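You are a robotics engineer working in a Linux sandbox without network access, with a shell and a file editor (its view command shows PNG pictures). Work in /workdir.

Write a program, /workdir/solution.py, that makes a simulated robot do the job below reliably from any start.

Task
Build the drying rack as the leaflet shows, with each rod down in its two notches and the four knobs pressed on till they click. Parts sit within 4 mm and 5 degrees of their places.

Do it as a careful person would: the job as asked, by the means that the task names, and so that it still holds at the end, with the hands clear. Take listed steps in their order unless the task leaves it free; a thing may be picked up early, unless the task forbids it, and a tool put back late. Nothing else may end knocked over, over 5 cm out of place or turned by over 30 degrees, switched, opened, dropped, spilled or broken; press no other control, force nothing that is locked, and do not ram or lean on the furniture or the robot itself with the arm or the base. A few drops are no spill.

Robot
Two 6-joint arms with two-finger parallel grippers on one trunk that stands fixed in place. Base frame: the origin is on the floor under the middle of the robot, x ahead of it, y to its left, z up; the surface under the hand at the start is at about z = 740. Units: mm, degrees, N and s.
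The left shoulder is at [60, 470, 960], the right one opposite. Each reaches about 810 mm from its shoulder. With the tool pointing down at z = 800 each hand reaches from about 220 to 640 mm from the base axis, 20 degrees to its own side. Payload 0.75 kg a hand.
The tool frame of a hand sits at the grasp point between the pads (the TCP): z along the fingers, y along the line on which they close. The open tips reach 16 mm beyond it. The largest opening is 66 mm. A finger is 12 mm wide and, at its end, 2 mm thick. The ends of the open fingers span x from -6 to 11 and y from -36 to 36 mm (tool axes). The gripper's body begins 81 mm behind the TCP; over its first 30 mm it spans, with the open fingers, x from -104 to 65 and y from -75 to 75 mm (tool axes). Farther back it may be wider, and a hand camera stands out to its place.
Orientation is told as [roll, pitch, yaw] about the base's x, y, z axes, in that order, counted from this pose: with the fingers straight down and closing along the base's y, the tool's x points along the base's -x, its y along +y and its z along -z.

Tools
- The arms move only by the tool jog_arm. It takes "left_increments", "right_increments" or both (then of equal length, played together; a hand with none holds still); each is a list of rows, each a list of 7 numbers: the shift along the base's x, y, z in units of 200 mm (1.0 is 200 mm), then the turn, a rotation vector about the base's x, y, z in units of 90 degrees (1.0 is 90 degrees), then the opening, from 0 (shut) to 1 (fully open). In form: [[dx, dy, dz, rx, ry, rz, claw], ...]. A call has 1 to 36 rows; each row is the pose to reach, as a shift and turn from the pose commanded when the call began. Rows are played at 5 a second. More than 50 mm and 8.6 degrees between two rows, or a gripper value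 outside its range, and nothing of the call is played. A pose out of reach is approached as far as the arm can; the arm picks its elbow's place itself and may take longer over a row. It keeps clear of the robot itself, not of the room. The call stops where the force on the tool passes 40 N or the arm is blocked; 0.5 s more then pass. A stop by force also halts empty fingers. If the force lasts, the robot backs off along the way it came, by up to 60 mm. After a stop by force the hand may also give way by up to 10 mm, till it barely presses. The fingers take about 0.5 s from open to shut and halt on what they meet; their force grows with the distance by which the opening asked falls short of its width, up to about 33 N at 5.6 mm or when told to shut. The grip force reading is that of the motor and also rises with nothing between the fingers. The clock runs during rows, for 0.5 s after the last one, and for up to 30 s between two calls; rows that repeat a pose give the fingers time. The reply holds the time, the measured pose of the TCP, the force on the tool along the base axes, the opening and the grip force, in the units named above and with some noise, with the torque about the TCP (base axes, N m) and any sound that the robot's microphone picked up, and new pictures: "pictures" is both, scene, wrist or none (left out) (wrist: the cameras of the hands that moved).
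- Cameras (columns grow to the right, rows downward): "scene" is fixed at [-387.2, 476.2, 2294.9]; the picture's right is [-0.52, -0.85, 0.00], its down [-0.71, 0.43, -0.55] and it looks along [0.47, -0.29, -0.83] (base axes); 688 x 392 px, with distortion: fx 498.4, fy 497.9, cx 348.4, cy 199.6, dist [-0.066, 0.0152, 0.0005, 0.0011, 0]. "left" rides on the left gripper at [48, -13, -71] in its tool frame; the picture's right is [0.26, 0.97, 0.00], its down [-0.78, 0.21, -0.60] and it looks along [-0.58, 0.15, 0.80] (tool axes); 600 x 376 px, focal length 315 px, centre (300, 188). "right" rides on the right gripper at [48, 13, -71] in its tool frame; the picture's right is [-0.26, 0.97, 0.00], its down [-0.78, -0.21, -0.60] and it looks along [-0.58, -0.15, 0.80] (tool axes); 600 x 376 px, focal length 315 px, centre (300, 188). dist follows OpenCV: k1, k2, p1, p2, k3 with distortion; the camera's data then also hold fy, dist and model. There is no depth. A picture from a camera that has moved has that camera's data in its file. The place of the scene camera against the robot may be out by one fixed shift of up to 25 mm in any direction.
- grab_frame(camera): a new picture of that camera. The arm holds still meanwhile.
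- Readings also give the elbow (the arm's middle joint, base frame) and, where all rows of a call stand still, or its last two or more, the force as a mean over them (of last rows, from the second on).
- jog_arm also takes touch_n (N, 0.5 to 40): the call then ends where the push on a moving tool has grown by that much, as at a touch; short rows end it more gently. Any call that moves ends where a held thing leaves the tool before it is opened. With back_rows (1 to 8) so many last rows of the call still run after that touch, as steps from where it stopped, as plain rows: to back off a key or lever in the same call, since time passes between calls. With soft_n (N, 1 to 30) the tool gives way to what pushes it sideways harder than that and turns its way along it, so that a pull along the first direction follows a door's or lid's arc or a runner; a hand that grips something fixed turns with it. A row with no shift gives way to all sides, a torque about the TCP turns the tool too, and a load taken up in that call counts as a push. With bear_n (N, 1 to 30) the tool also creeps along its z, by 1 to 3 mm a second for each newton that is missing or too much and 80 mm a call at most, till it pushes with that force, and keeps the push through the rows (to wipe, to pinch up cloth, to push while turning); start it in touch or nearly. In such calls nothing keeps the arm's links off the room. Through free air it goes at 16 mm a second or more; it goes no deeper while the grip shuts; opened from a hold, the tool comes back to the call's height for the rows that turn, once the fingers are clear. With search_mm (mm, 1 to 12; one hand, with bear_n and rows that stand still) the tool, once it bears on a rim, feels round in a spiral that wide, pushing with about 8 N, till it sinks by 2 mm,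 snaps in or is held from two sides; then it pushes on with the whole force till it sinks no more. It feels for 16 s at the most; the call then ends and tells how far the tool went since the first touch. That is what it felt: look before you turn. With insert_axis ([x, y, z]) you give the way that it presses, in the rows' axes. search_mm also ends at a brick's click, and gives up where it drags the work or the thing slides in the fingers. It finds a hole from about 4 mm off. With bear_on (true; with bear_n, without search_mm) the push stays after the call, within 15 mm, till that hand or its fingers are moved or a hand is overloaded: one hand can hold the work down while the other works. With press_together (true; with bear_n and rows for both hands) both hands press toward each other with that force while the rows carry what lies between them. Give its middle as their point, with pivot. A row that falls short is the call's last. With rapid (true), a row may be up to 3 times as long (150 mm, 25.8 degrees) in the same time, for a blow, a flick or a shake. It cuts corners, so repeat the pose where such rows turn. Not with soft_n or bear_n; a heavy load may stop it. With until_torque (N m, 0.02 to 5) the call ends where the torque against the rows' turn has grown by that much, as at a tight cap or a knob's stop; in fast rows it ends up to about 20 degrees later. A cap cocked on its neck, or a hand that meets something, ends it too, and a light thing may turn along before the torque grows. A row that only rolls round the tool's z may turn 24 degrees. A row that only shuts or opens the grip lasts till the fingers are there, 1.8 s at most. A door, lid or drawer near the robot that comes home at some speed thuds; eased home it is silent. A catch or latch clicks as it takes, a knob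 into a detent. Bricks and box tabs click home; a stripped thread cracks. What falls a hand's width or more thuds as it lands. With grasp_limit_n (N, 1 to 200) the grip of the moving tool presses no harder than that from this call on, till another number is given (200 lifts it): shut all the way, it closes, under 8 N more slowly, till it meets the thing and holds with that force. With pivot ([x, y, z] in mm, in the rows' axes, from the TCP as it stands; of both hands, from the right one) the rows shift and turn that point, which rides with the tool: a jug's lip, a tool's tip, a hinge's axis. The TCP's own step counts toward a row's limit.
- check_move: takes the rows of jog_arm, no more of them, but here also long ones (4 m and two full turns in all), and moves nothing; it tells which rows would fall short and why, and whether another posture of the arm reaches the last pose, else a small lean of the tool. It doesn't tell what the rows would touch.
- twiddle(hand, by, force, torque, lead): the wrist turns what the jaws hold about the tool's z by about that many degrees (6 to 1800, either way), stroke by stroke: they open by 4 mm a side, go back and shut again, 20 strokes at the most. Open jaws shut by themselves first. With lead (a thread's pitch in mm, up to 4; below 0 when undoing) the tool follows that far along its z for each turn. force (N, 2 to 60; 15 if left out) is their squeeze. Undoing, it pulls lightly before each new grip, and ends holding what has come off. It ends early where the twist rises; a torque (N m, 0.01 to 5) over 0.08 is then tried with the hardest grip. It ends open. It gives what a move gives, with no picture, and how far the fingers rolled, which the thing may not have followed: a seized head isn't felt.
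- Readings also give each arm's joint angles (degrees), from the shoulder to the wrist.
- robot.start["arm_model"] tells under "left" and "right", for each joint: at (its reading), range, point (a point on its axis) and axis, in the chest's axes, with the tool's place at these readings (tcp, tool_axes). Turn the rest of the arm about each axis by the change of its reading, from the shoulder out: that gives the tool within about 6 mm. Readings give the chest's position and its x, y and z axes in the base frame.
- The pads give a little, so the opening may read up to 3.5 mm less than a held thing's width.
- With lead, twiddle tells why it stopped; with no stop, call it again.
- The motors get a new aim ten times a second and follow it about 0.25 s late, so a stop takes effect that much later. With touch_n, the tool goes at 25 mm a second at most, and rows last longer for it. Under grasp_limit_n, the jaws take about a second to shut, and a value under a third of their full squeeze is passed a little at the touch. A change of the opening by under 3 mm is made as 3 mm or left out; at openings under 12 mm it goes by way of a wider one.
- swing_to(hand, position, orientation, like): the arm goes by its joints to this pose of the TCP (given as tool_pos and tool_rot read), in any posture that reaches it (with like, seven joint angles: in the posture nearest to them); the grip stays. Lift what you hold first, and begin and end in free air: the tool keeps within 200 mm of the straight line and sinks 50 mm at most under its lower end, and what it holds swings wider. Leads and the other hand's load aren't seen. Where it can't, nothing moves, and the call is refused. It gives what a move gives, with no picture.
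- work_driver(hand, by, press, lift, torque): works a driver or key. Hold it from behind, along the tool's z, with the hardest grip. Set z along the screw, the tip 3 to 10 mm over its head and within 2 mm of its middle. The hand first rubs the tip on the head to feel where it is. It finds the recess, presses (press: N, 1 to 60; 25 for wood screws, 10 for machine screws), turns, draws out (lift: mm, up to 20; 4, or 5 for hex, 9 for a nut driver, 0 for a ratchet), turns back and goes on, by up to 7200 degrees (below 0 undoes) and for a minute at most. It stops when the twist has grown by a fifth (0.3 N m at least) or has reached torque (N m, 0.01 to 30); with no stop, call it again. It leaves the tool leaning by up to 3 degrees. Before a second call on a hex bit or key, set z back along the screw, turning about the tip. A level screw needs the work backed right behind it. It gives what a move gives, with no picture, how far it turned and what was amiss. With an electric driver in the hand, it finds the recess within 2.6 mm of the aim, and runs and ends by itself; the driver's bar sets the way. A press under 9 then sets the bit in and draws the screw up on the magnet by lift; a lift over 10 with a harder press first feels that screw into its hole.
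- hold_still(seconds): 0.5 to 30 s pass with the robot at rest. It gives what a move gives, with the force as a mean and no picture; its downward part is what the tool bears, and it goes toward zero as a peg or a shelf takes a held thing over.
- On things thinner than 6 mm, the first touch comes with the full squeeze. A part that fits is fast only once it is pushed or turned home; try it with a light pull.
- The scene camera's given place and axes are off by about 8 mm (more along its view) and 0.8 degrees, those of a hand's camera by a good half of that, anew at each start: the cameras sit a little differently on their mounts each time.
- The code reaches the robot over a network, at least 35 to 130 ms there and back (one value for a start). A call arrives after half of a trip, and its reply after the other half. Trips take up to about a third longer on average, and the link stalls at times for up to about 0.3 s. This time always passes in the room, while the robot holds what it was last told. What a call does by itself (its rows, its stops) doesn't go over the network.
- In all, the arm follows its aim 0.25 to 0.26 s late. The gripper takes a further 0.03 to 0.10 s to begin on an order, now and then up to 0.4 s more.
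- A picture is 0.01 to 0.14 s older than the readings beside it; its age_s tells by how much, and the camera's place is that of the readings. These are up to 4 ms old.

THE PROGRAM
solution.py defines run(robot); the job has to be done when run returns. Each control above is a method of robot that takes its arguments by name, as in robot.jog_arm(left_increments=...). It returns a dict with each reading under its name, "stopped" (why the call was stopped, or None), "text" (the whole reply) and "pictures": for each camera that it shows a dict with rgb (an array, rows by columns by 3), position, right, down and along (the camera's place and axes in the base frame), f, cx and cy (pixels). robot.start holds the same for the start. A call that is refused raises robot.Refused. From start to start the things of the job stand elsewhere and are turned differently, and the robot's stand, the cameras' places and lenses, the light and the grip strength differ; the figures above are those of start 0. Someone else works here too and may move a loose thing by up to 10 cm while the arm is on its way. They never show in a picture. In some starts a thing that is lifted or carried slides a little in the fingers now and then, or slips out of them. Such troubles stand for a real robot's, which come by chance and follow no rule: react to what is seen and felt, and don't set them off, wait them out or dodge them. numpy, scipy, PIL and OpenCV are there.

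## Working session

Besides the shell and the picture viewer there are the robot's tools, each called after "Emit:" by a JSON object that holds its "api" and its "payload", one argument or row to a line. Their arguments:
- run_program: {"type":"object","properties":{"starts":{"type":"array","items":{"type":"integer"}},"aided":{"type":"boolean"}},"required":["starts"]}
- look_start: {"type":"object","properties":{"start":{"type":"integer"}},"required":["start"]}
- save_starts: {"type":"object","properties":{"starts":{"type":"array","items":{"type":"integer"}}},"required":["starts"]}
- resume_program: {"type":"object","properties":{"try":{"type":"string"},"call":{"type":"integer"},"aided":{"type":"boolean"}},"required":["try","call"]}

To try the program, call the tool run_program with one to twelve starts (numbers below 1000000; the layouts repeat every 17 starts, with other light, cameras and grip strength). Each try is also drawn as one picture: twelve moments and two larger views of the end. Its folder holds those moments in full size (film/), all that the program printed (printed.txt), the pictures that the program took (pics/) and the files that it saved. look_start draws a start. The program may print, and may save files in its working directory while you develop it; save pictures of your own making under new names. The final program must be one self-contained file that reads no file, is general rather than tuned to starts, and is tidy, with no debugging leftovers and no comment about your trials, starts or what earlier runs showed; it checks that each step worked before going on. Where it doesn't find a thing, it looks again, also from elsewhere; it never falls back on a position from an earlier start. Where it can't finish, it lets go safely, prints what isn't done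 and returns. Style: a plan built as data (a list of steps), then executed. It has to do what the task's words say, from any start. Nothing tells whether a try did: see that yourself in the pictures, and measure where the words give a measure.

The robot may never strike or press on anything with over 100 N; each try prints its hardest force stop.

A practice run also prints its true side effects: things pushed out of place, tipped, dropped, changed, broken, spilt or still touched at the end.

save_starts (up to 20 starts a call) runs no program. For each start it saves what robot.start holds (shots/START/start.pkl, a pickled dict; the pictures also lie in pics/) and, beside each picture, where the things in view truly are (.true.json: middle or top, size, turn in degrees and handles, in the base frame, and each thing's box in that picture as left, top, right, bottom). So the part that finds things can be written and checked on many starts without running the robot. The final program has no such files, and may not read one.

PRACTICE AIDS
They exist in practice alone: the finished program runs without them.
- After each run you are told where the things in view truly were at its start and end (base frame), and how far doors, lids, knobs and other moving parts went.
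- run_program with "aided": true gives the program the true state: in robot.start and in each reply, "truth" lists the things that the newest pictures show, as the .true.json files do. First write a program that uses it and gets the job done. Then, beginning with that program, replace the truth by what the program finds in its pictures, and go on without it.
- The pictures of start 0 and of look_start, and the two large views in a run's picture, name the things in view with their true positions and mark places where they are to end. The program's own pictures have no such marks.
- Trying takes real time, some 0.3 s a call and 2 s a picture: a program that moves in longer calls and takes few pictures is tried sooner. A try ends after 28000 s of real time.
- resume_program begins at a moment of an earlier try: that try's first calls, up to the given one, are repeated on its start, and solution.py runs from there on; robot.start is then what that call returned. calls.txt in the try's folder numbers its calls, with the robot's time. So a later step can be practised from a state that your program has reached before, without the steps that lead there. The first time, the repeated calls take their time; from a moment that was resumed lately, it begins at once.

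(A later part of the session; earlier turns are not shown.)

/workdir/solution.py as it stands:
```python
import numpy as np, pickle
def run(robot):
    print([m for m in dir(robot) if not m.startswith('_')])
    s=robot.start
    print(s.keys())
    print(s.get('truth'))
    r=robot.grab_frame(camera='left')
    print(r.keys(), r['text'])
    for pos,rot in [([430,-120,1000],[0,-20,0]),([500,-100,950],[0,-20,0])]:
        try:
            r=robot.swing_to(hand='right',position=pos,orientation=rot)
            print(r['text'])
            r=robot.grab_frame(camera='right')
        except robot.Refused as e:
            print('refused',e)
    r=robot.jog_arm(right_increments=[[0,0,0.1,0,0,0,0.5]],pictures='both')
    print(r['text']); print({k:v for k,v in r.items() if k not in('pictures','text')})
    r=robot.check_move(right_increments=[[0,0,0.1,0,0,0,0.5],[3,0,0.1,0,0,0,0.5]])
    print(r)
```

View /workdir/pics/a.png

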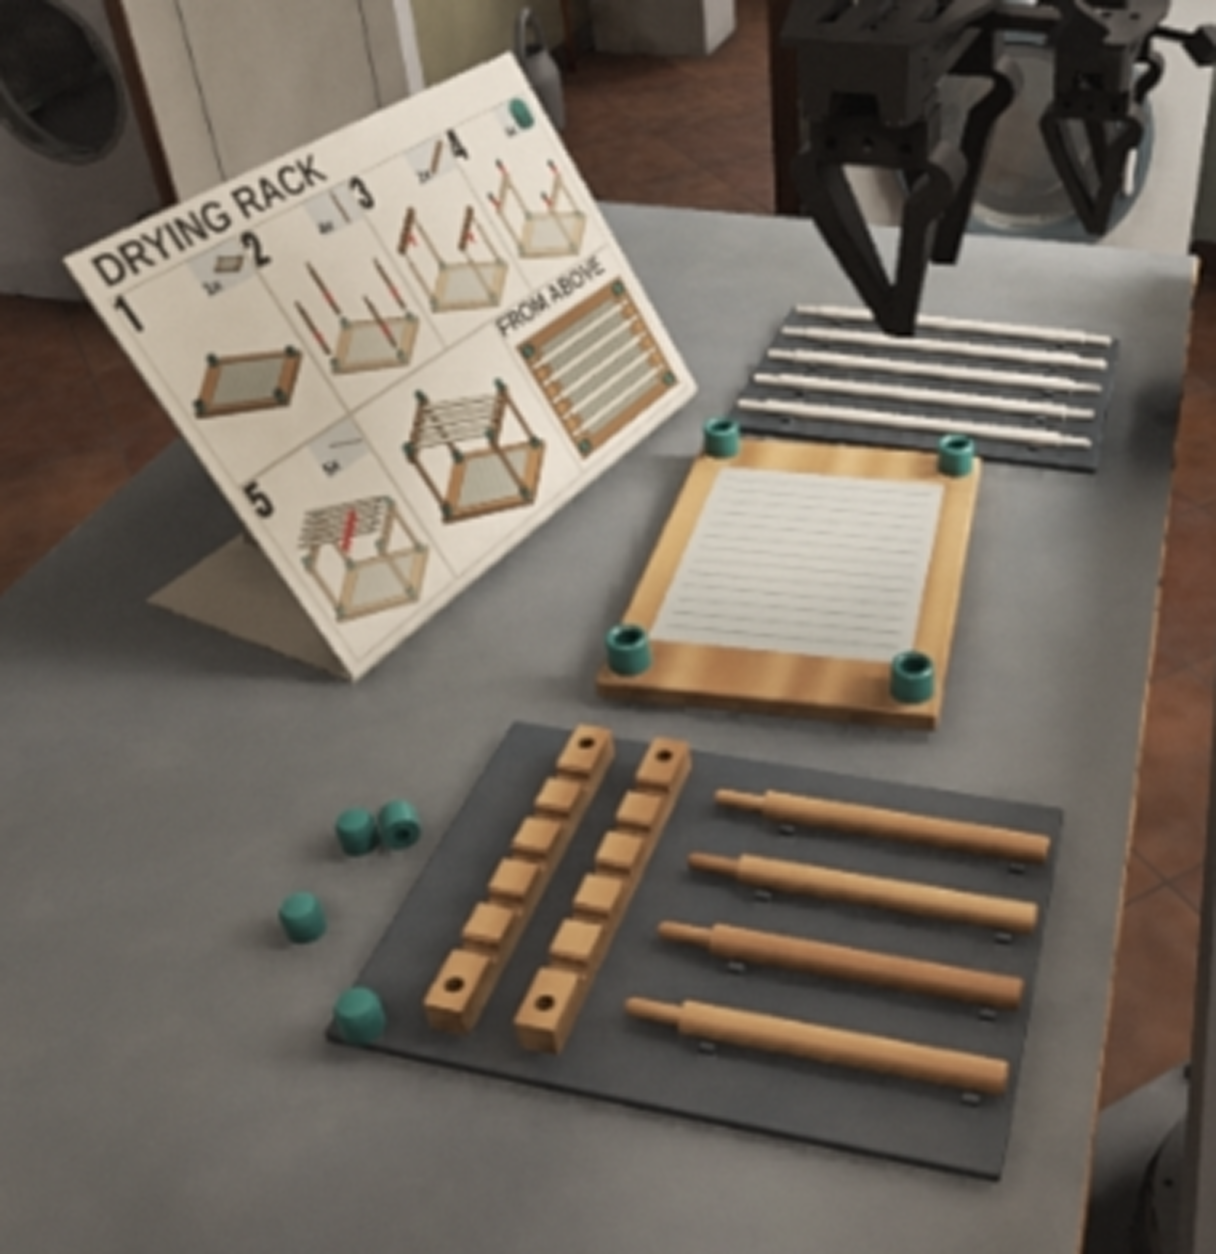

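View /workdir/pics/b.png

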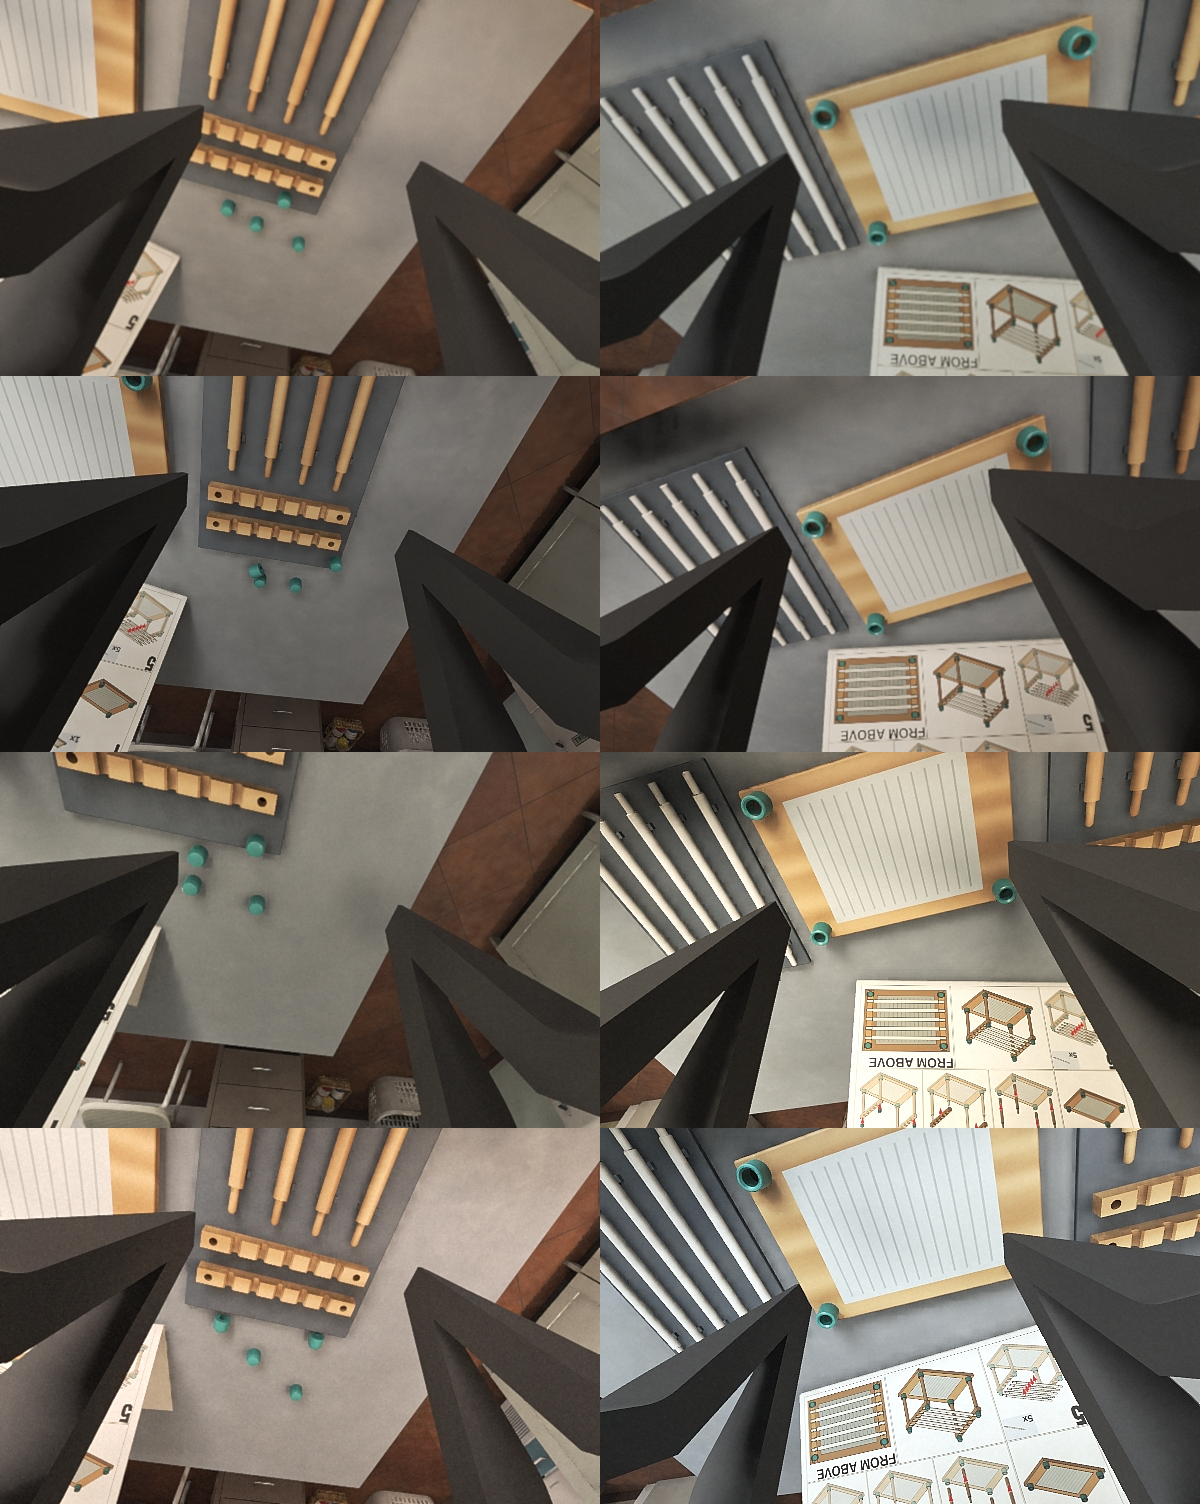

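Emit:
{"api": "run_program", "payload": {
  "starts": [0],
  "aided": true
}}

```text
start 0: the program ran to its end; ended at 4 s after 7 calls; force stops 0; side effects: none; picture: runs/003_start0/film.png
truly, at the start (base frame, mm): rack base middle [397.0, -33.0, 760.0], turned -90.0 degrees; rack post middle [355.0, 349.0, 756.0], turned -90.0 degrees; rack post middle [355.0, 299.0, 756.0], turned -90.0 degrees; rack post middle [355.0, 249.0, 756.0], turned -90.0 degrees; rack post middle [355.0, 199.0, 756.0], turned -90.0 degrees; notched rail middle [485.0, 275.0, 758.0], turned 0.0 degrees; notched rail middle [533.0, 275.0, 758.0], turned 0.0 degrees; drying rod middle [425.0, -238.0, 754.0], turned -90.0 degrees; drying rod middle [425.0, -282.0, 754.0], turned -90.0 degrees; drying rod middle [425.0, -326.0, 754.0], turned -90.0 degrees; drying rod middle [425.0, -370.0, 754.0], turned -90.0 degrees; drying rod middle [425.0, -414.0, 754.0], turned -90.0 degrees; post knob middle [627.0, 367.0, 750.0], turned -128.0 degrees; post knob middle [613.0, 278.0, 751.0], turned -77.0 degrees; post knob middle [744.0, 233.0, 750.0], turned -59.0 degrees; post knob middle [641.0, 217.0, 750.0], turned 175.0 degrees
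truly, at the end (base frame, mm): rack base middle [397.0, -33.0, 760.0], turned -90.0 degrees; rack post middle [355.0, 349.0, 756.0], turned -90.0 degrees; rack post middle [355.0, 299.0, 756.0], turned -90.0 degrees; rack post middle [355.0, 249.0, 756.0], turned -90.0 degrees; rack post middle [355.0, 199.0, 756.0], turned -90.0 degrees; notched rail middle [485.0, 275.0, 758.0], turned 0.0 degrees; notched rail middle [533.0, 275.0, 758.0], turned 0.0 degrees; drying rod middle [425.0, -238.0, 754.0], turned -90.0 degrees; drying rod middle [425.0, -282.0, 754.0], turned -90.0 degrees; drying rod middle [425.0, -326.0, 754.0], turned -90.0 degrees; drying rod middle [425.0, -370.0, 754.0], turned -90.0 degrees; drying rod middle [425.0, -414.0, 754.0], turned -90.0 degrees; post knob middle [627.0, 367.0, 750.0], turned -128.0 degrees; post knob middle [613.0, 278.0, 751.0], turned -77.0 degrees; post knob middle [744.0, 233.0, 750.0], turned -59.0 degrees; post knob middle [641.0, 217.0, 750.0], turned 175.0 degrees
rees; no clear posture reaches the last pose from here)', 'right hand would fall short': 'row 2 (row 2: the arm is stretched; short by 543.0 mm and 0.0 degrees; no clear posture reaches the last pose from here)', 'truth': [{'name': 'rack base', 'centre': [397.0, -33.0, 760.0], 'size': [300.0, 216.0, 40.0], 'yaw': -90.0, 'tilt': 0, 'foot_top_z': [740.0, 780.0]}, {'name': 'rack post', 'centre': [355.0, 349.0, 756.0], 'size': [16.0, 16.0, 190.0], 'yaw': -90.0, 'tilt': 90, 'foot_top_z': [747.0, 765.0]}, {'name': 'rack post', 'centre': [355.0, 299.0, 756.0], 'size': [16.0, 16.0, 190.0], 'yaw': -90.0, 'tilt': 90, 'foot_top_z': [747.0, 765.0]}, {'name': 'rack post', 'centre': [355.0, 249.0, 756.0], 'size': [16.0, 16.0, 190.0], 'yaw': -90.0, 'tilt': 90, 'foot_top_z':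 [747.0, 765.0]}, {'name': 'rack post', 'centre': [355.0, 199.0, 756.0], 'size': [16.0, 16.0, 190.0], 'yaw': -90.0, 'tilt': 90, 'foot_top_z': [747.0, 765.0]}, {'name': 'notched rail', 'centre': [485.0, 275.0, 758.0], 'size': [20.0, 208.0, 20.0], 'yaw': 0.0, 'tilt': 0, 'foot_top_z': [748.0, 768.0]}, {'name': 'notched rail', 'centre': [533.0, 275.0, 758.0], 'size': [20.0, 208.0, 20.0], 'yaw': 0.0, 'tilt': 0, 'foot_top_z': [748.0, 768.0]}, {'name': 'drying rod', 'centre': [425.0, -238.0, 754.0], 'size': [12.0, 12.0, 284.0], 'yaw': -90.0, 'tilt': 90, 'foot_top_z': [747.0, 761.0]}, {'name': 'drying rod', 'centre': [425.0, -282.0, 754.0], 'size': [12.0, 12.0, 284.0], 'yaw': -90.0, 'tilt': 90, 'foot_top_z': [747.0, 761.0]}, {'name': 'drying rod', 'centre': [425.0, -326.0, 754.0], 'size': [12.0, 12.0, 284.0], 'yaw': -90.0, 'tilt': 90, 'foot_top_z': [747.0, 761.0]}, {'name': 'drying rod', 'centre': [425.0, -370.0, 754.0], 'size': [12.0, 12.0, 284.0], 'yaw': -90.0, 'tilt': 90, 'foot_top_z': [747.0, 761.0]}, {'name': 'drying rod', 'centre': [425.0, -414.0, 754.0], 'size': [12.0, 12.0, 284.0], 'yaw': -90.0, 'tilt': 90, 'foot_top_z': [747.0, 761.0]}, {'name': 'post knob', 'centre': [627.0, 367.0, 750.0], 'size': [22.0, 22.0, 21.0], 'yaw': -128.0, 'tilt': 0, 'foot_top_z': [740.0, 761.0]}, {'name': 'post knob', 'centre': [613.0, 278.0, 751.0], 'size': [22.0, 22.0, 21.0], 'yaw': -77.0, 'tilt': 88, 'foot_top_z': [736.0, 766.0]}, {'name': 'post knob', 'centre': [744.0, 233.0, 750.0], 'size': [22.0, 22.0, 21.0], 'yaw': -59.0, 'tilt': 0, 'foot_top_z': [740.0, 761.0]}, {'name': 'post knob', 'centre': [641.0, 217.0, 750.0], 'size': [22.0, 22.0, 21.0], 'yaw': 175.0, 'tilt': 0, 'foot_top_z': [740.0, 761.0]}], 'pictures': {}}
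```

```bash
cd /workdir; ls -R runs/003_start0; cut -c1-900 runs/003_start0/printed.txt | grep -v "^left_\|^chest"; cat runs/003_start0/calls.txt
```

```text
runs/003_start0:
calls.txt
film
film.png
pics
printed.txt
solution.py

runs/003_start0/film:
00_0s.png
01_0s.png
02_0s.png
03_3s.png
04_3s.png
05_3s.png
06_3s.png
07_3s.png
08_3s.png
09_4s.png
10_4s.png
11_4s.png

runs/003_start0/pics:
000_left.json
000_left.png
000_right.json
000_right.png
000_scene.json
000_scene.png
001_left.json
001_left.png
003_right.json
003_right.png
005_right.json
005_right.png
006_right.json
006_right.png
006_scene.json
006_scene.png
['Refused', 'start']
dict_keys(['stopped', 'text', 'time_s', 'left_tool_pos', 'left_tool_rot', 'left_contact_force', 'left_wrist_torque', 'left_finger_gap', 'left_grip_force', 'left_joint angles', 'left_elbow', 'right_tool_pos', 'right_tool_rot', 'right_contact_force', 'right_wrist_torque', 'right_finger_gap', 'right_grip_force', 'right_joint angles', 'right_elbow', 'chest position', 'chest axes', 'truth', 'pictures', 'arm_model'])
[{'name': 'rack base', 'centre': [397.0, -33.0, 760.0], 'size': [300.0, 216.0, 40.0], 'yaw': -90.0, 'tilt': 0, 'foot_top_z': [740.0, 780.0]}, {'name': 'rack post', 'centre': [355.0, 349.0, 756.0], 'size': [16.0, 16.0, 190.0], 'yaw': -90.0, 'tilt': 90, 'foot_top_z': [747.0, 765.0]}, {'name': 'rack post', 'centre': [355.0, 299.0, 756.0], 'size': [16.0, 16.0, 190.0], 'yaw': -90.0, 'tilt': 90, 'foot_top_z': [747.0, 765.0]}, {'name': 'rack post', 'centre': [355.0, 249.0, 756.0], 'size': [16.0, 16.0, 190.0], 'yaw': -90.0, 'tilt': 90, 'foot_top_z': [747.0, 765.0]}, {'name': 'rack post', 'centre': [355.0, 199.0, 756.0], 'size': [16.0, 16.0, 190.0], 'yaw': -90.0, 'tilt': 90, 'foot_top_z': [747.0, 765.0]}, {'name': 'notched rail', 'centre':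 [485.0, 275.0, 758.0], 'size': [20.0, 208.0, 20.0], 'yaw': 0.0, 'tilt': 0, 'foot_top_z': [748.0, 768.0]}, {'name': 'notched rail', 'centre': [533.0, 275.0, 758
dict_keys(['stopped', 'text', 'taken', 'truth', 'pictures']) taken
time_s: 1.2
right_tool_pos: [428.9, -120.5, 991.7]
right_tool_rot: [-0.8, -18.9, 0.0]
right_contact_force: [1.5, 1.4, 1.8]
right_wrist_torque: [-0.03, 0.1, -0.01]
right_finger_gap: 66.0
right_grip_force: 0.1
right_joint angles: [49.2, 22.0, 0.0, 74.7, -15.5, 72.0, 52.6]
right_elbow: [169.9, -342.9, 1216.1]
time_s: 2.5
right_tool_pos: [497.1, -104.3, 941.2]
right_tool_rot: [-1.2, -18.9, -0.1]
right_contact_force: [-2.6, -3.0, -0.2]
right_wrist_torque: [-0.09, 0.07, -0.04]
right_finger_gap: 66.0
right_grip_force: 0.1
right_joint angles: [44.8, 36.7, 0.0, 59.9, -14.9, 71.2, 48.4]
right_elbow: [220.9, -310.0, 1165.2]
time_s: 3.4
right_tool_pos: [498.4, -102.5, 953.6]
right_tool_rot: [-1.3, -19.0, 0.2]
right_contact_force: [-1.7, -2.1, -1.9]
right_wrist_torque: [0.05, -0.07, 0.0]
right_finger_gap: 32.9
right_grip_force: 0.1
right_joint angles: [44.9, 36.9, 0.0, 57.3, -14.8, 73.6, 47.5]
right_elbow: [221.1, -309.1, 1164.0]
right joints allow a turn about the tool's z of: [120.0, -220.0]
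{'stopped': None, 'time_s': 3.4, 'left_tool_pos': [355.1, 220.8, 1075.3], 'left_tool_rot': [0.4, 0.7, -0.1], 'left_contact_force': [0.4, -0.6, 0.7], 'left_wrist_torque': [-0.02, 0.04, 0.01], 'left_finger_gap': 66.0, 'left_grip_force': 0.0, 'left_joint angles': [40.1, 5.8, 0.0, 79.8, 0.1, 95.2, 40.0], 'left_elbow': [128.9, 411.9, 1252.2], 'right_tool_pos': [498.4, -102.5, 953.6], 'right_tool_rot': [-1.3, -19.0, 0.2], 'right_contact_force': [-1.7, -2.1, -1.9], 'right_wrist_torque': [0.05, -0.07, 0.0], 'right_finger_gap': 32.9, 'right_grip_force': 0.1, 'right_joint angles': [44.9, 36.9, 0.0, 57.3, -14.8, 73.6, 47.5], 'right_elbow': [221.1, -309.1, 1164.0], "right joints allow a turn about the tool's z of": [120.0, -220.0], 'chest position': [0.1, -0.0, 959.9], 'chest axes': [[1.0, 0.0, 0.0], [0.0, 1.0, 0.0], [0.0, 0.0, 1.0]], 'truth': [{'name': 'rack base', 'centre': [397.0, -33.0, 760.0], 
{'stopped': None, 'text': 'right hand would fall short: row 2 (row 2: the arm is stretched; short by 543.0 mm and 0.0 degrees; no clear posture reaches the last pose from here)', 'right hand would fall short': 'row 2 (row 2: the arm is stretched; short by 543.0 mm and 0.0 degrees; no clear posture reaches the last pose from here)', 'truth': [{'name': 'rack base', 'centre': [397.0, -33.0, 760.0], 'size': [300.0, 216.0, 40.0], 'yaw': -90.0, 'tilt': 0, 'foot_top_z': [740.0, 780.0]}, {'name': 'rack post', 'centre': [355.0, 349.0, 756.0], 'size': [16.0, 16.0, 190.0], 'yaw': -90.0, 'tilt': 90, 'foot_top_z': [747.0, 765.0]}, {'name': 'rack post', 'centre': [355.0, 299.0, 756.0], 'size': [16.0, 16.0, 190.0], 'yaw': -90.0, 'tilt': 90, 'foot_top_z': [747.0, 765.0]}, {'name': 'rack post', 'centre': [355.0, 249.0, 756.0], 'size': [16.0, 16.0, 190.0], 'yaw': -90.0, 'tilt': 90, 'foot_top_z': [747.0, 7
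1 0.1 s grab_frame
2 1.2 s swing_to
3 1.4 s grab_frame
4 2.5 s swing_to
5 2.6 s grab_frame
6 3.4 s jog_arm
7 3.5 s check_move
```

View /workdir/runs/003_start0/film.png

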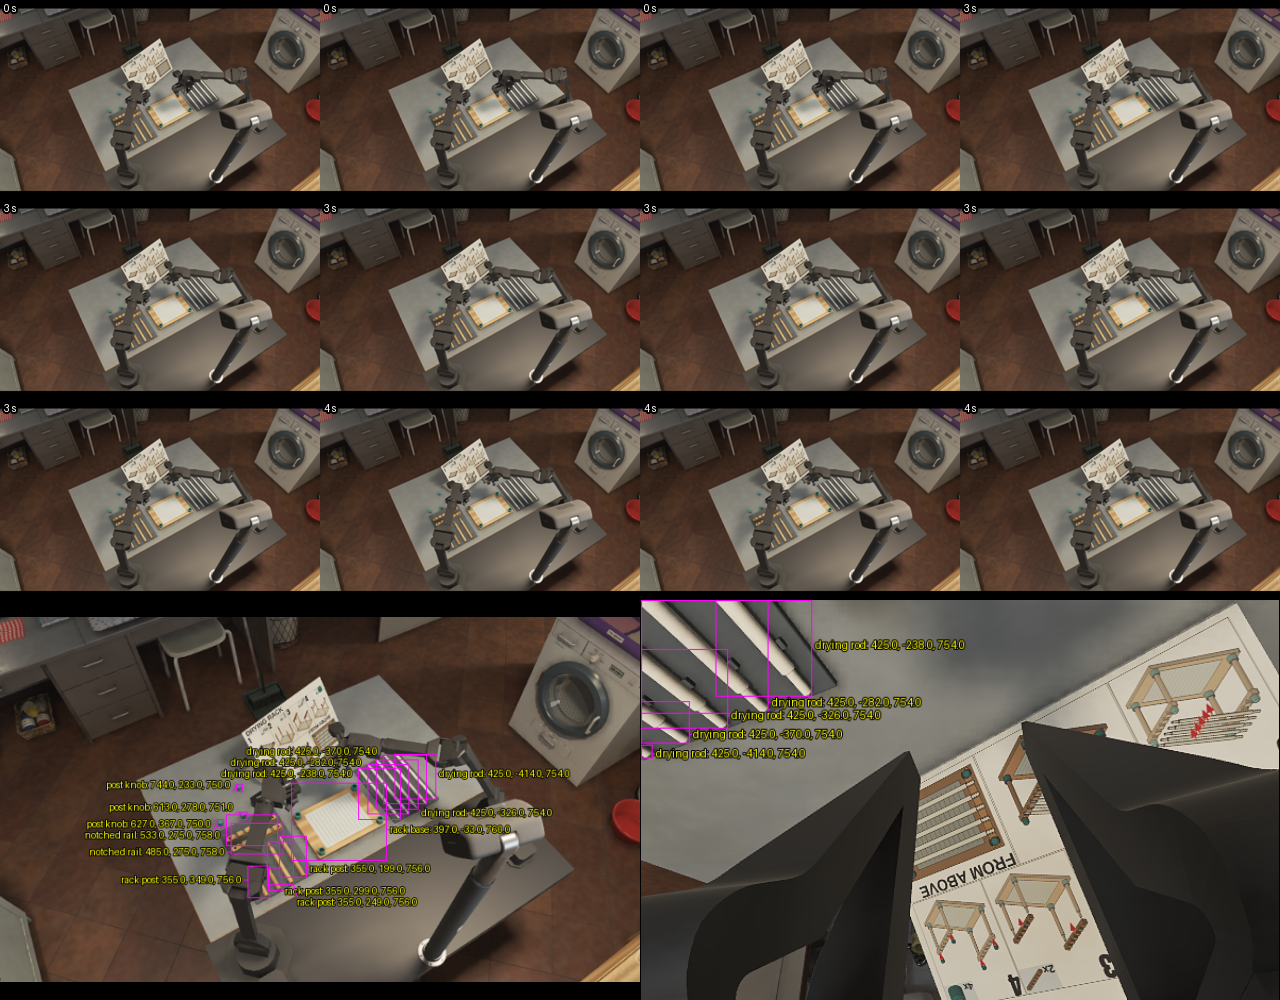

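```bash
mkdir -p /workdir/dev; cd /workdir/dev; cat > lib0.py <<'E'
import numpy as np, pickle, os, cv2
from scipy.spatial.transform import Rotation as Rot
R0=np.diag([-1.,1.,-1.])
def rpy2R(r): return Rot.from_euler('xyz',r,degrees=True).as_matrix()@R0
def R2rpy(R): return Rot.from_matrix(R@R0).as_euler('xyz',degrees=True)
def rv(v): return Rot.from_rotvec(np.radians(v)).as_matrix()
def logR(R): return np.degrees(Rot.from_matrix(R).as_rotvec())
def unit(v): v=np.asarray(v,float); return v/np.linalg.norm(v)
def aim(az,tilt,flip=False):
    R=rv([0,0,az])@rv([0,-tilt,0])@R0
    return R@rv([0,0,180]) if flip else R
class Dev:
    def __init__(s,robot):
        s.r=robot; s.last=robot.start; s.log=[]; s.n=0
        s.cmd={h:s.pose(h) for h in('left','right')}
        s.open={'left':1.,'right':1.}
        s.log.append(('start',{},robot.start))
    def call(s,name,**k):
        r=getattr(s.r,name)(**k); s.n+=1
        if 'time_s' in r: s.last=r
        s.log.append((name,k,r)); return r
    def pose(s,h): return np.array(s.last[h+'_tool_pos']),rpy2R(s.last[h+'_tool_rot'])
    def swing(s,h,p,R,**k):
        try:
            r=s.call('swing_to',hand=h,position=[float(x) for x in p],orientation=[float(x) for x in R2rpy(R)],**k)
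            s.cmd[h]=(np.array(p,float),R); return r
        except s.r.Refused as e: print('refused',h,p,e)
    def jog(s,h,p,R=None,op=None,step=30,hold=0,**k):
        p0,Rc=s.cmd[h]; R=Rc if R is None else R
        if op is not None: s.open[h]=op
        d=np.array(p,float)-p0; w=logR(R@Rc.T)
        n=int(max(1,np.ceil(np.linalg.norm(d)/step),np.ceil(np.linalg.norm(w)/8)))
        rows=[[*map(float,d*i/n/200),*map(float,w*i/n/90),s.open[h]] for i in range(1,n+1)]
        rows+=[rows[-1]]*hold
        k.setdefault('pictures','none')
        r=s.call('jog_arm',**{h+'_increments':rows},**k)
        s.cmd[h]=(np.array(p,float),R)
        if r['stopped']: print('stopped',r['stopped'])
        return r
    def snap(s,c):
        r=s.call('grab_frame',camera=c); print('pic',s.n,c); return r['pictures'][c]
    def save(s):
        pickle.dump(s.log,open('log.pkl','wb'))
E
cat > e1.py <<'E'
def run(robot):
    d=Dev(robot)
    print(os.getcwd(), os.path.exists('/workdir/dev/lib0.py'))
    def view(h,p,R):
        r=d.swing(h,p,R)
        if r is None: return
        d.call('hold_still',seconds=0.5)
        print(h,p,np.round(R2rpy(R)),d.last[h+'_tool_pos'],d.last[h+'_tool_rot'],d.last[h+'_joint angles'],r['stopped'])
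        d.snap(h)
    view('right',[540,-130,1000],aim(10,60,True))
    view('right',[580,-120,930],aim(15,70,True))
    view('right',[560,-20,980],aim(30,60,True))
    view('right',[400,-150,900],aim(40,30,True))
    view('right',[310,-165,810],aim(40,30,True))
    view('right',[310,-165,830],aim(40,-10,False))
    view('right',[420,-330,900],aim(0,-20,False))
    view('right',[300,-300,800],aim(0,0,False))
    view('right',[330,-400,1000],aim(0,0,False))
    view('left',[420,275,900],aim(0,-20,False))
    view('left',[420,275,800],aim(0,-10,False))
    view('left',[480,230,810],aim(0,-20,False))
    view('left',[590,278,790],aim(-20,50,True))
    view('left',[620,360,790],aim(-20,50,True))
    view('left',[420,275,830],aim(-20,60,True))
    view('left',[330,275,830],aim(-60,40,True))
    view('left',[330,275,1000],aim(-60,0,True))
    d.snap('scene')
    d.save()
E
cat lib0.py e1.py > ../solution.py
```

```text
(no output)
```

Emit:
{"api": "run_program", "payload": {
  "starts": [0]
}}

```text
start 0: the program ran to its end; ended at 61 s after 52 calls; force stops 0; side effects: none; picture: runs/004_start0/film.png
truly, at the start (base frame, mm): rack base middle [397.0, -33.0, 760.0], turned -90.0 degrees; rack post middle [355.0, 349.0, 756.0], turned -90.0 degrees; rack post middle [355.0, 299.0, 756.0], turned -90.0 degrees; rack post middle [355.0, 249.0, 756.0], turned -90.0 degrees; rack post middle [355.0, 199.0, 756.0], turned -90.0 degrees; notched rail middle [485.0, 275.0, 758.0], turned 0.0 degrees; notched rail middle [533.0, 275.0, 758.0], turned 0.0 degrees; drying rod middle [425.0, -238.0, 754.0], turned -90.0 degrees; drying rod middle [425.0, -282.0, 754.0], turned -90.0 degrees; drying rod middle [425.0, -326.0, 754.0], turned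 -90.0 degrees; drying rod middle [425.0, -370.0, 754.0], turned -90.0 degrees; drying rod middle [425.0, -414.0, 754.0], turned -90.0 degrees; post knob middle [627.0, 367.0, 750.0], turned -128.0 degrees; post knob middle [613.0, 278.0, 751.0], turned -77.0 degrees; post knob middle [744.0, 233.0, 750.0], turned -59.0 degrees; post knob middle [641.0, 217.0, 750.0], turned 175.0 degrees
truly, at the end (base frame, mm): rack base middle [397.0, -33.0, 760.0], turned -90.0 degrees; rack post middle [301.0, 345.0, 756.0], turned -91.0 degrees; rack post middle [308.0, 296.0, 756.0], turned -91.0 degrees; rack post middle [315.0, 247.0, 756.0], turned -91.0 degrees; rack post middle [322.0, 197.0, 756.0], turned -89.0 degrees; notched rail middle [413.0, 296.0, 758.0], turned 8.0 degrees; notched rail middle [439.0, 260.0, 758.0], turned 8.0 degrees; drying rod middle [425.0, -238.0, 754.0], turned -90.0 degrees; drying rod middle [425.0, -282.0, 754.0], turned -90.0 degrees; drying rod middle [425.0, -326.0, 754.0], turned -90.0 degrees; drying rod middle [425.0, -370.0, 754.0], turned -90.0 degrees; drying rod middle [425.0, -414.0, 754.0], turned -90.0 degrees; post knob middle [609.0, 360.0, 750.0], turned -129.0 degrees; post knob middle [613.0, 278.0, 751.0], turned -76.0 degrees; post knob middle [744.0, 233.0, 750.0], turned -59.0 degrees; post knob middle [641.0, 217.0, 750.0], turned 175.0 degrees
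/workdir/runs/004_start0 True
right [540, -130, 1000] [   0.   60. -170.] [539.2, -129.5, 988.6] [0.5, 58.7, -169.7] [45.1, 21.9, 0.0, 92.5, -69.7, 31.9, -93.7] None
pic 3 right
right [580, -120, 930] [   0.   70. -165.] [578.3, -119.5, 924.9] [0.2, 69.6, -164.8] [41.9, 33.5, 0.0, 94.1, -118.8, 29.0, -47.9] None
pic 6 right
right [560, -20, 980] [   0.   60. -150.] [559.1, -23.9, 968.3] [0.9, 58.7, -149.7] [46.0, 35.1, 0.0, 74.2, -48.5, 19.3, -124.9] None
pic 9 right
right [400, -150, 900] [   0.   30. -140.] [397.9, -150.7, 887.3] [0.1, 28.5, -139.9] [44.2, 13.2, 0.0, 112.6, -4.7, 25.7, -172.2] None
pic 12 right
right [310, -165, 810] [   0.   30. -140.] [310.6, -166.8, 808.5] [0.2, 29.6, -140.2] [54.1, 14.9, 0.0, 132.3, -61.2, 8.2, -106.6] None
pic 15 right
right [310, -165, 830] [ 0. 10. 40.] [306.9, -168.0, 825.4] [-0.4, 10.6, 40.4] [50.0, 26.5, 0.0, 100.5, 1.5, 63.7, 8.8] None
pic 18 right
right [420, -330, 900] [ 0. 20.  0.] [416.0, -332.0, 885.9] [-0.9, 22.0, -0.4] [18.1, 25.9, 0.0, 90.4, 6.0, 85.1, 16.6] None
pic 21 right
right [300, -300, 800] [0. 0. 0.] [297.0, -302.9, 794.0] [-0.8, 1.2, -0.2] [35.2, 12.6, 0.0, 132.5, 0.1, 36.3, 35.2] None
pic 24 right
right [330, -400, 1000] [0. 0. 0.] [326.9, -399.6, 991.0] [-0.3, 1.5, -0.1] [14.8, -12.9, 0.0, 117.4, 0.1, 77.1, 14.8] None
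pic 27 right
left [420, 275, 900] [ 0. 20.  0.] [419.0, 276.4, 897.4] [0.4, 20.6, 0.1] [24.4, 28.0, 0.0, 84.0, 8.0, 87.2, 22.6] None
pic 30 left
left [420, 275, 800] [ 0. 10.  0.] [419.0, 276.3, 797.8] [0.1, 10.4, 0.2] [26.1, 31.7, 0.0, 97.6, 5.2, 60.3, 23.3] None
pic 33 left
left [480, 230, 810] [ 0. 20.  0.] [476.2, 231.9, 803.7] [0.5, 20.8, 0.0] [26.2, 49.7, 0.0, 63.5, 8.6, 85.9, 24.0] None
pic 36 left
left [590, 278, 790] [  0.  50. 160.] [591.8, 279.8, 786.5] [1.2, 50.0, 160.6] [19.2, 38.8, 0.0, 105.0, 174.1, 13.8, 5.5] None
pic 39 left
left [620, 360, 790] [  0.  50. 160.] [613.7, 360.1, 781.7] [0.3, 49.0, 160.0] [8.0, 39.6, 0.0, 103.7, 140.8, 14.8, 30.3] None
pic 42 left
left [420, 275, 830] [  0.  60. 160.] [417.1, 275.8, 820.7] [-0.4, 58.6, 159.6] [34.7, 22.0, 0.0, 144.2, 17.9, -45.4, 174.8] None
pic 45 left
left [330, 275, 830] [  0.  40. 120.] [327.0, 275.3, 823.8] [1.0, 39.1, 120.4] [22.3, 7.0, 0.0, 147.9, -73.7, -24.4, -138.7] None
pic 48 left
left [330, 275, 1000] [  0.   0. 120.] [329.2, 277.8, 989.8] [0.6, -1.7, 119.9] [35.6, -2.6, 0.0, 106.6, -0.2, 77.7, 155.5] None
pic 51 left
pic 52 scene
```

```bash
cd /workdir; d=$(ls -d runs/* | tail -1); echo $d; ls $d $d/pics | tr '\n' ' '; cat $d/printed.txt
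```

```text
runs/004_start0
runs/004_start0: calls.txt film film.png log.pkl pics printed.txt solution.py  runs/004_start0/pics: 000_left.json 000_left.png 000_right.json 000_right.png 000_scene.json 000_scene.png 003_right.json 003_right.png 007_right.json 007_right.png 010_right.json 010_right.png 014_right.json 014_right.png 017_right.json 017_right.png 021_right.json 021_right.png 024_right.json 024_right.png 028_right.json 028_right.png 031_right.json 031_right.png 035_left.json 035_left.png 038_left.json 038_left.png 042_left.json 042_left.png 046_left.json 046_left.png 049_left.json 049_left.png 053_left.json 053_left.png 057_left.json 057_left.png 061_left.json 061_left.png 062_scene.json 062_scene.png /workdir/runs/004_start0 True
right [540, -130, 1000] [   0.   60. -170.] [539.2, -129.5, 988.6] [0.5, 58.7, -169.7] [45.1, 21.9, 0.0, 92.5, -69.7, 31.9, -93.7] None
pic 3 right
right [580, -120, 930] [   0.   70. -165.] [578.3, -119.5, 924.9] [0.2, 69.6, -164.8] [41.9, 33.5, 0.0, 94.1, -118.8, 29.0, -47.9] None
pic 6 right
right [560, -20, 980] [   0.   60. -150.] [559.1, -23.9, 968.3] [0.9, 58.7, -149.7] [46.0, 35.1, 0.0, 74.2, -48.5, 19.3, -124.9] None
pic 9 right
right [400, -150, 900] [   0.   30. -140.] [397.9, -150.7, 887.3] [0.1, 28.5, -139.9] [44.2, 13.2, 0.0, 112.6, -4.7, 25.7, -172.2] None
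pic 12 right
right [310, -165, 810] [   0.   30. -140.] [310.6, -166.8, 808.5] [0.2, 29.6, -140.2] [54.1, 14.9, 0.0, 132.3, -61.2, 8.2, -106.6] None
pic 15 right
right [310, -165, 830] [ 0. 10. 40.] [306.9, -168.0, 825.4] [-0.4, 10.6, 40.4] [50.0, 26.5, 0.0, 100.5, 1.5, 63.7, 8.8] None
pic 18 right
right [420, -330, 900] [ 0. 20.  0.] [416.0, -332.0, 885.9] [-0.9, 22.0, -0.4] [18.1, 25.9, 0.0, 90.4, 6.0, 85.1, 16.6] None
pic 21 right
right [300, -300, 800] [0. 0. 0.] [297.0, -302.9, 794.0] [-0.8, 1.2, -0.2] [35.2, 12.6, 0.0, 132.5, 0.1, 36.3, 35.2] None
pic 24 right
right [330, -400, 1000] [0. 0. 0.] [326.9, -399.6, 991.0] [-0.3, 1.5, -0.1] [14.8, -12.9, 0.0, 117.4, 0.1, 77.1, 14.8] None
pic 27 right
left [420, 275, 900] [ 0. 20.  0.] [419.0, 276.4, 897.4] [0.4, 20.6, 0.1] [24.4, 28.0, 0.0, 84.0, 8.0, 87.2, 22.6] None
pic 30 left
left [420, 275, 800] [ 0. 10.  0.] [419.0, 276.3, 797.8] [0.1, 10.4, 0.2] [26.1, 31.7, 0.0, 97.6, 5.2, 60.3, 23.3] None
pic 33 left
left [480, 230, 810] [ 0. 20.  0.] [476.2, 231.9, 803.7] [0.5, 20.8, 0.0] [26.2, 49.7, 0.0, 63.5, 8.6, 85.9, 24.0] None
pic 36 left
left [590, 278, 790] [  0.  50. 160.] [591.8, 279.8, 786.5] [1.2, 50.0, 160.6] [19.2, 38.8, 0.0, 105.0, 174.1, 13.8, 5.5] None
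pic 39 left
left [620, 360, 790] [  0.  50. 160.] [613.7, 360.1, 781.7] [0.3, 49.0, 160.0] [8.0, 39.6, 0.0, 103.7, 140.8, 14.8, 30.3] None
pic 42 left
left [420, 275, 830] [  0.  60. 160.] [417.1, 275.8, 820.7] [-0.4, 58.6, 159.6] [34.7, 22.0, 0.0, 144.2, 17.9, -45.4, 174.8] None
pic 45 left
left [330, 275, 830] [  0.  40. 120.] [327.0, 275.3, 823.8] [1.0, 39.1, 120.4] [22.3, 7.0, 0.0, 147.9, -73.7, -24.4, -138.7] None
pic 48 left
left [330, 275, 1000] [  0.   0. 120.] [329.2, 277.8, 989.8] [0.6, -1.7, 119.9] [35.6, -2.6, 0.0, 106.6, -0.2, 77.7, 155.5] None
pic 51 left
pic 52 scene
```

```bash
cd /workdir; cat > dev/mont.py <<'E'
import sys,cv2,numpy as np,pickle
def mont(ims,cols,out,sc=1):
    h=max(i.shape[0] for i in ims); w=max(i.shape[1] for i in ims)
    ims=[cv2.copyMakeBorder(i,0,h-i.shape[0],0,w-i.shape[1],0) for i in ims]
    while len(ims)%cols: ims.append(ims[0]*0)
    m=np.vstack([np.hstack(ims[k:k+cols]) for k in range(0,len(ims),cols)])
    if sc!=1: m=cv2.resize(m,None,fx=sc,fy=sc,interpolation=cv2.INTER_AREA if sc<1 else cv2.INTER_CUBIC)
    cv2.imwrite(out,m)
def pics(run):
    log=pickle.load(open(run+'/log.pkl','rb'))
    return [(i,c,p) for i,(n,k,r) in enumerate(log) for c,p in r.get('pictures',{}).items()]
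if __name__=='__main__':
    run=sys.argv[1]; sel=[int(x) for x in sys.argv[2].split(',')]; cols=int(sys.argv[3]); sc=float(sys.argv[4]) if len(sys.argv)>4 else 1
    ims=[]
    for i,c,p in pics(run):
        if i in sel:
            im=p['rgb'][:,:,::-1].copy()
            if c!='scene': im=im[::-1,::-1].copy() if p['down'][2]>0 else im
            cv2.putText(im,f'{i}{c[0]}',(5,20),0,.7,(0,255,255),2); ims.append(im)
    mont(ims,cols,'/workdir/pics/m.png',sc)
E
python3 dev/mont.py runs/004_start0 3,6,9,12,15,18,21,24 2
```

```text
(no output)
```

View /workdir/pics/m.png

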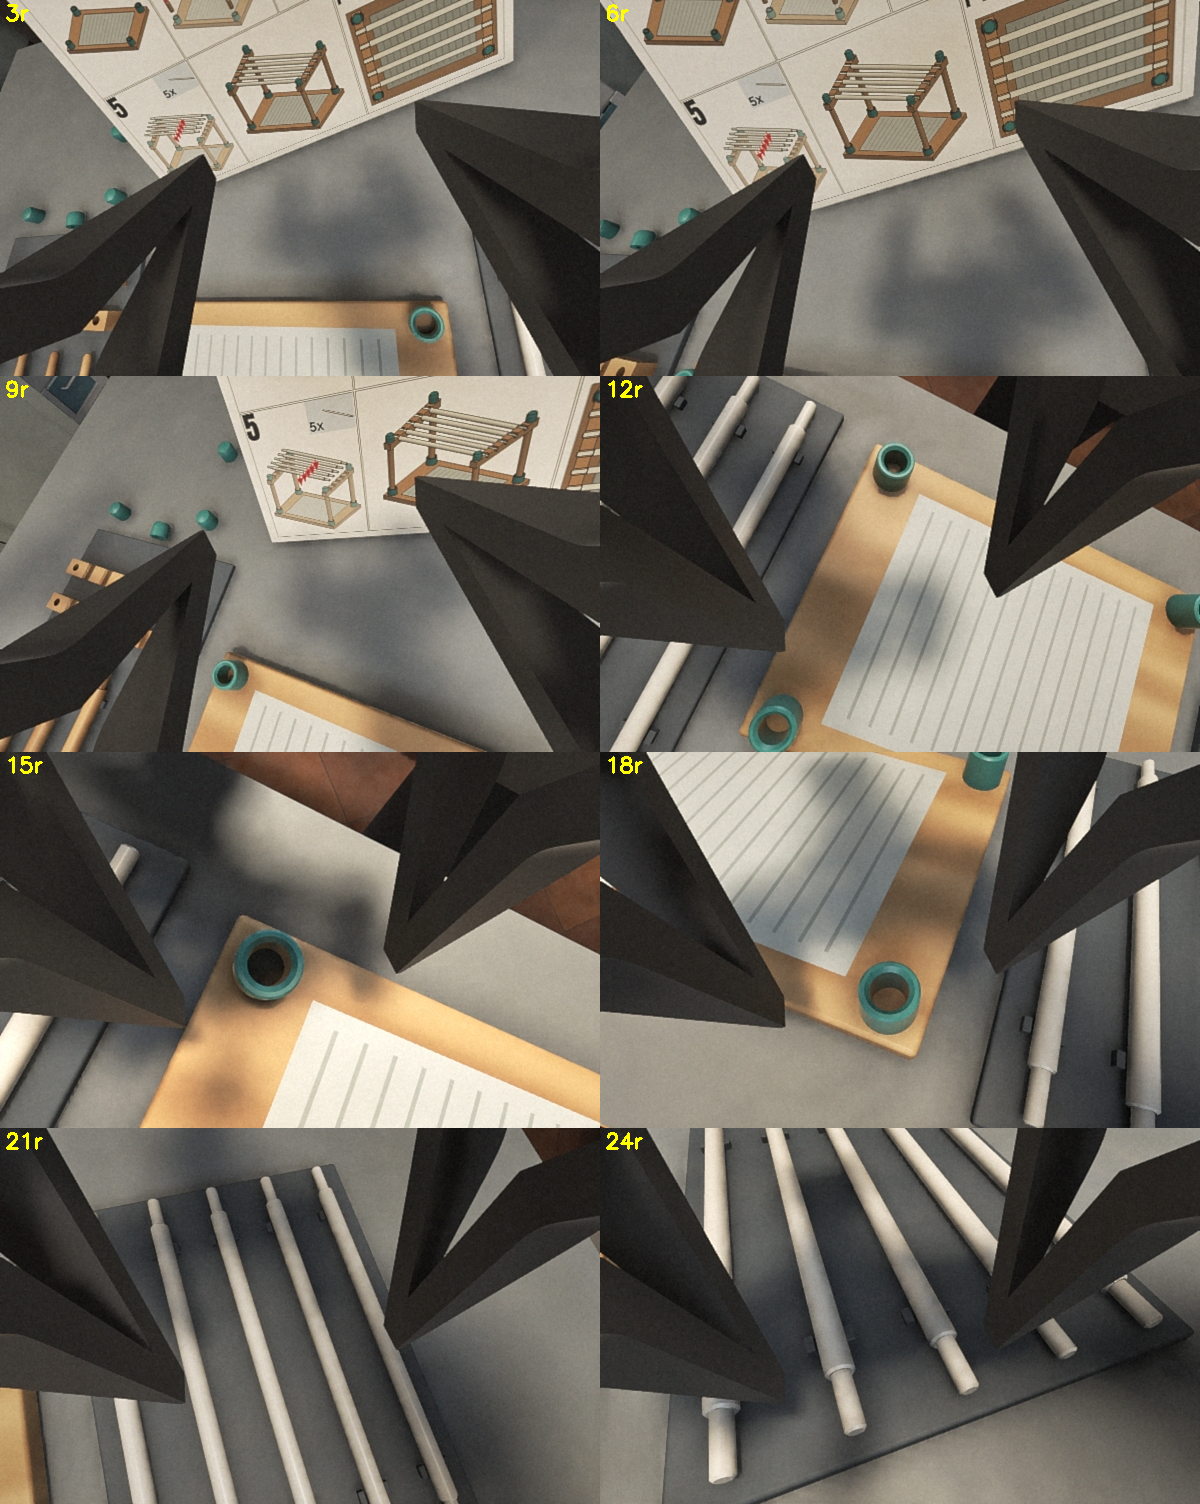

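```bash
cd /workdir; python3 dev/mont.py runs/004_start0 30,33,36,39,42,45,48,52 2
```

```text
(no output)
```

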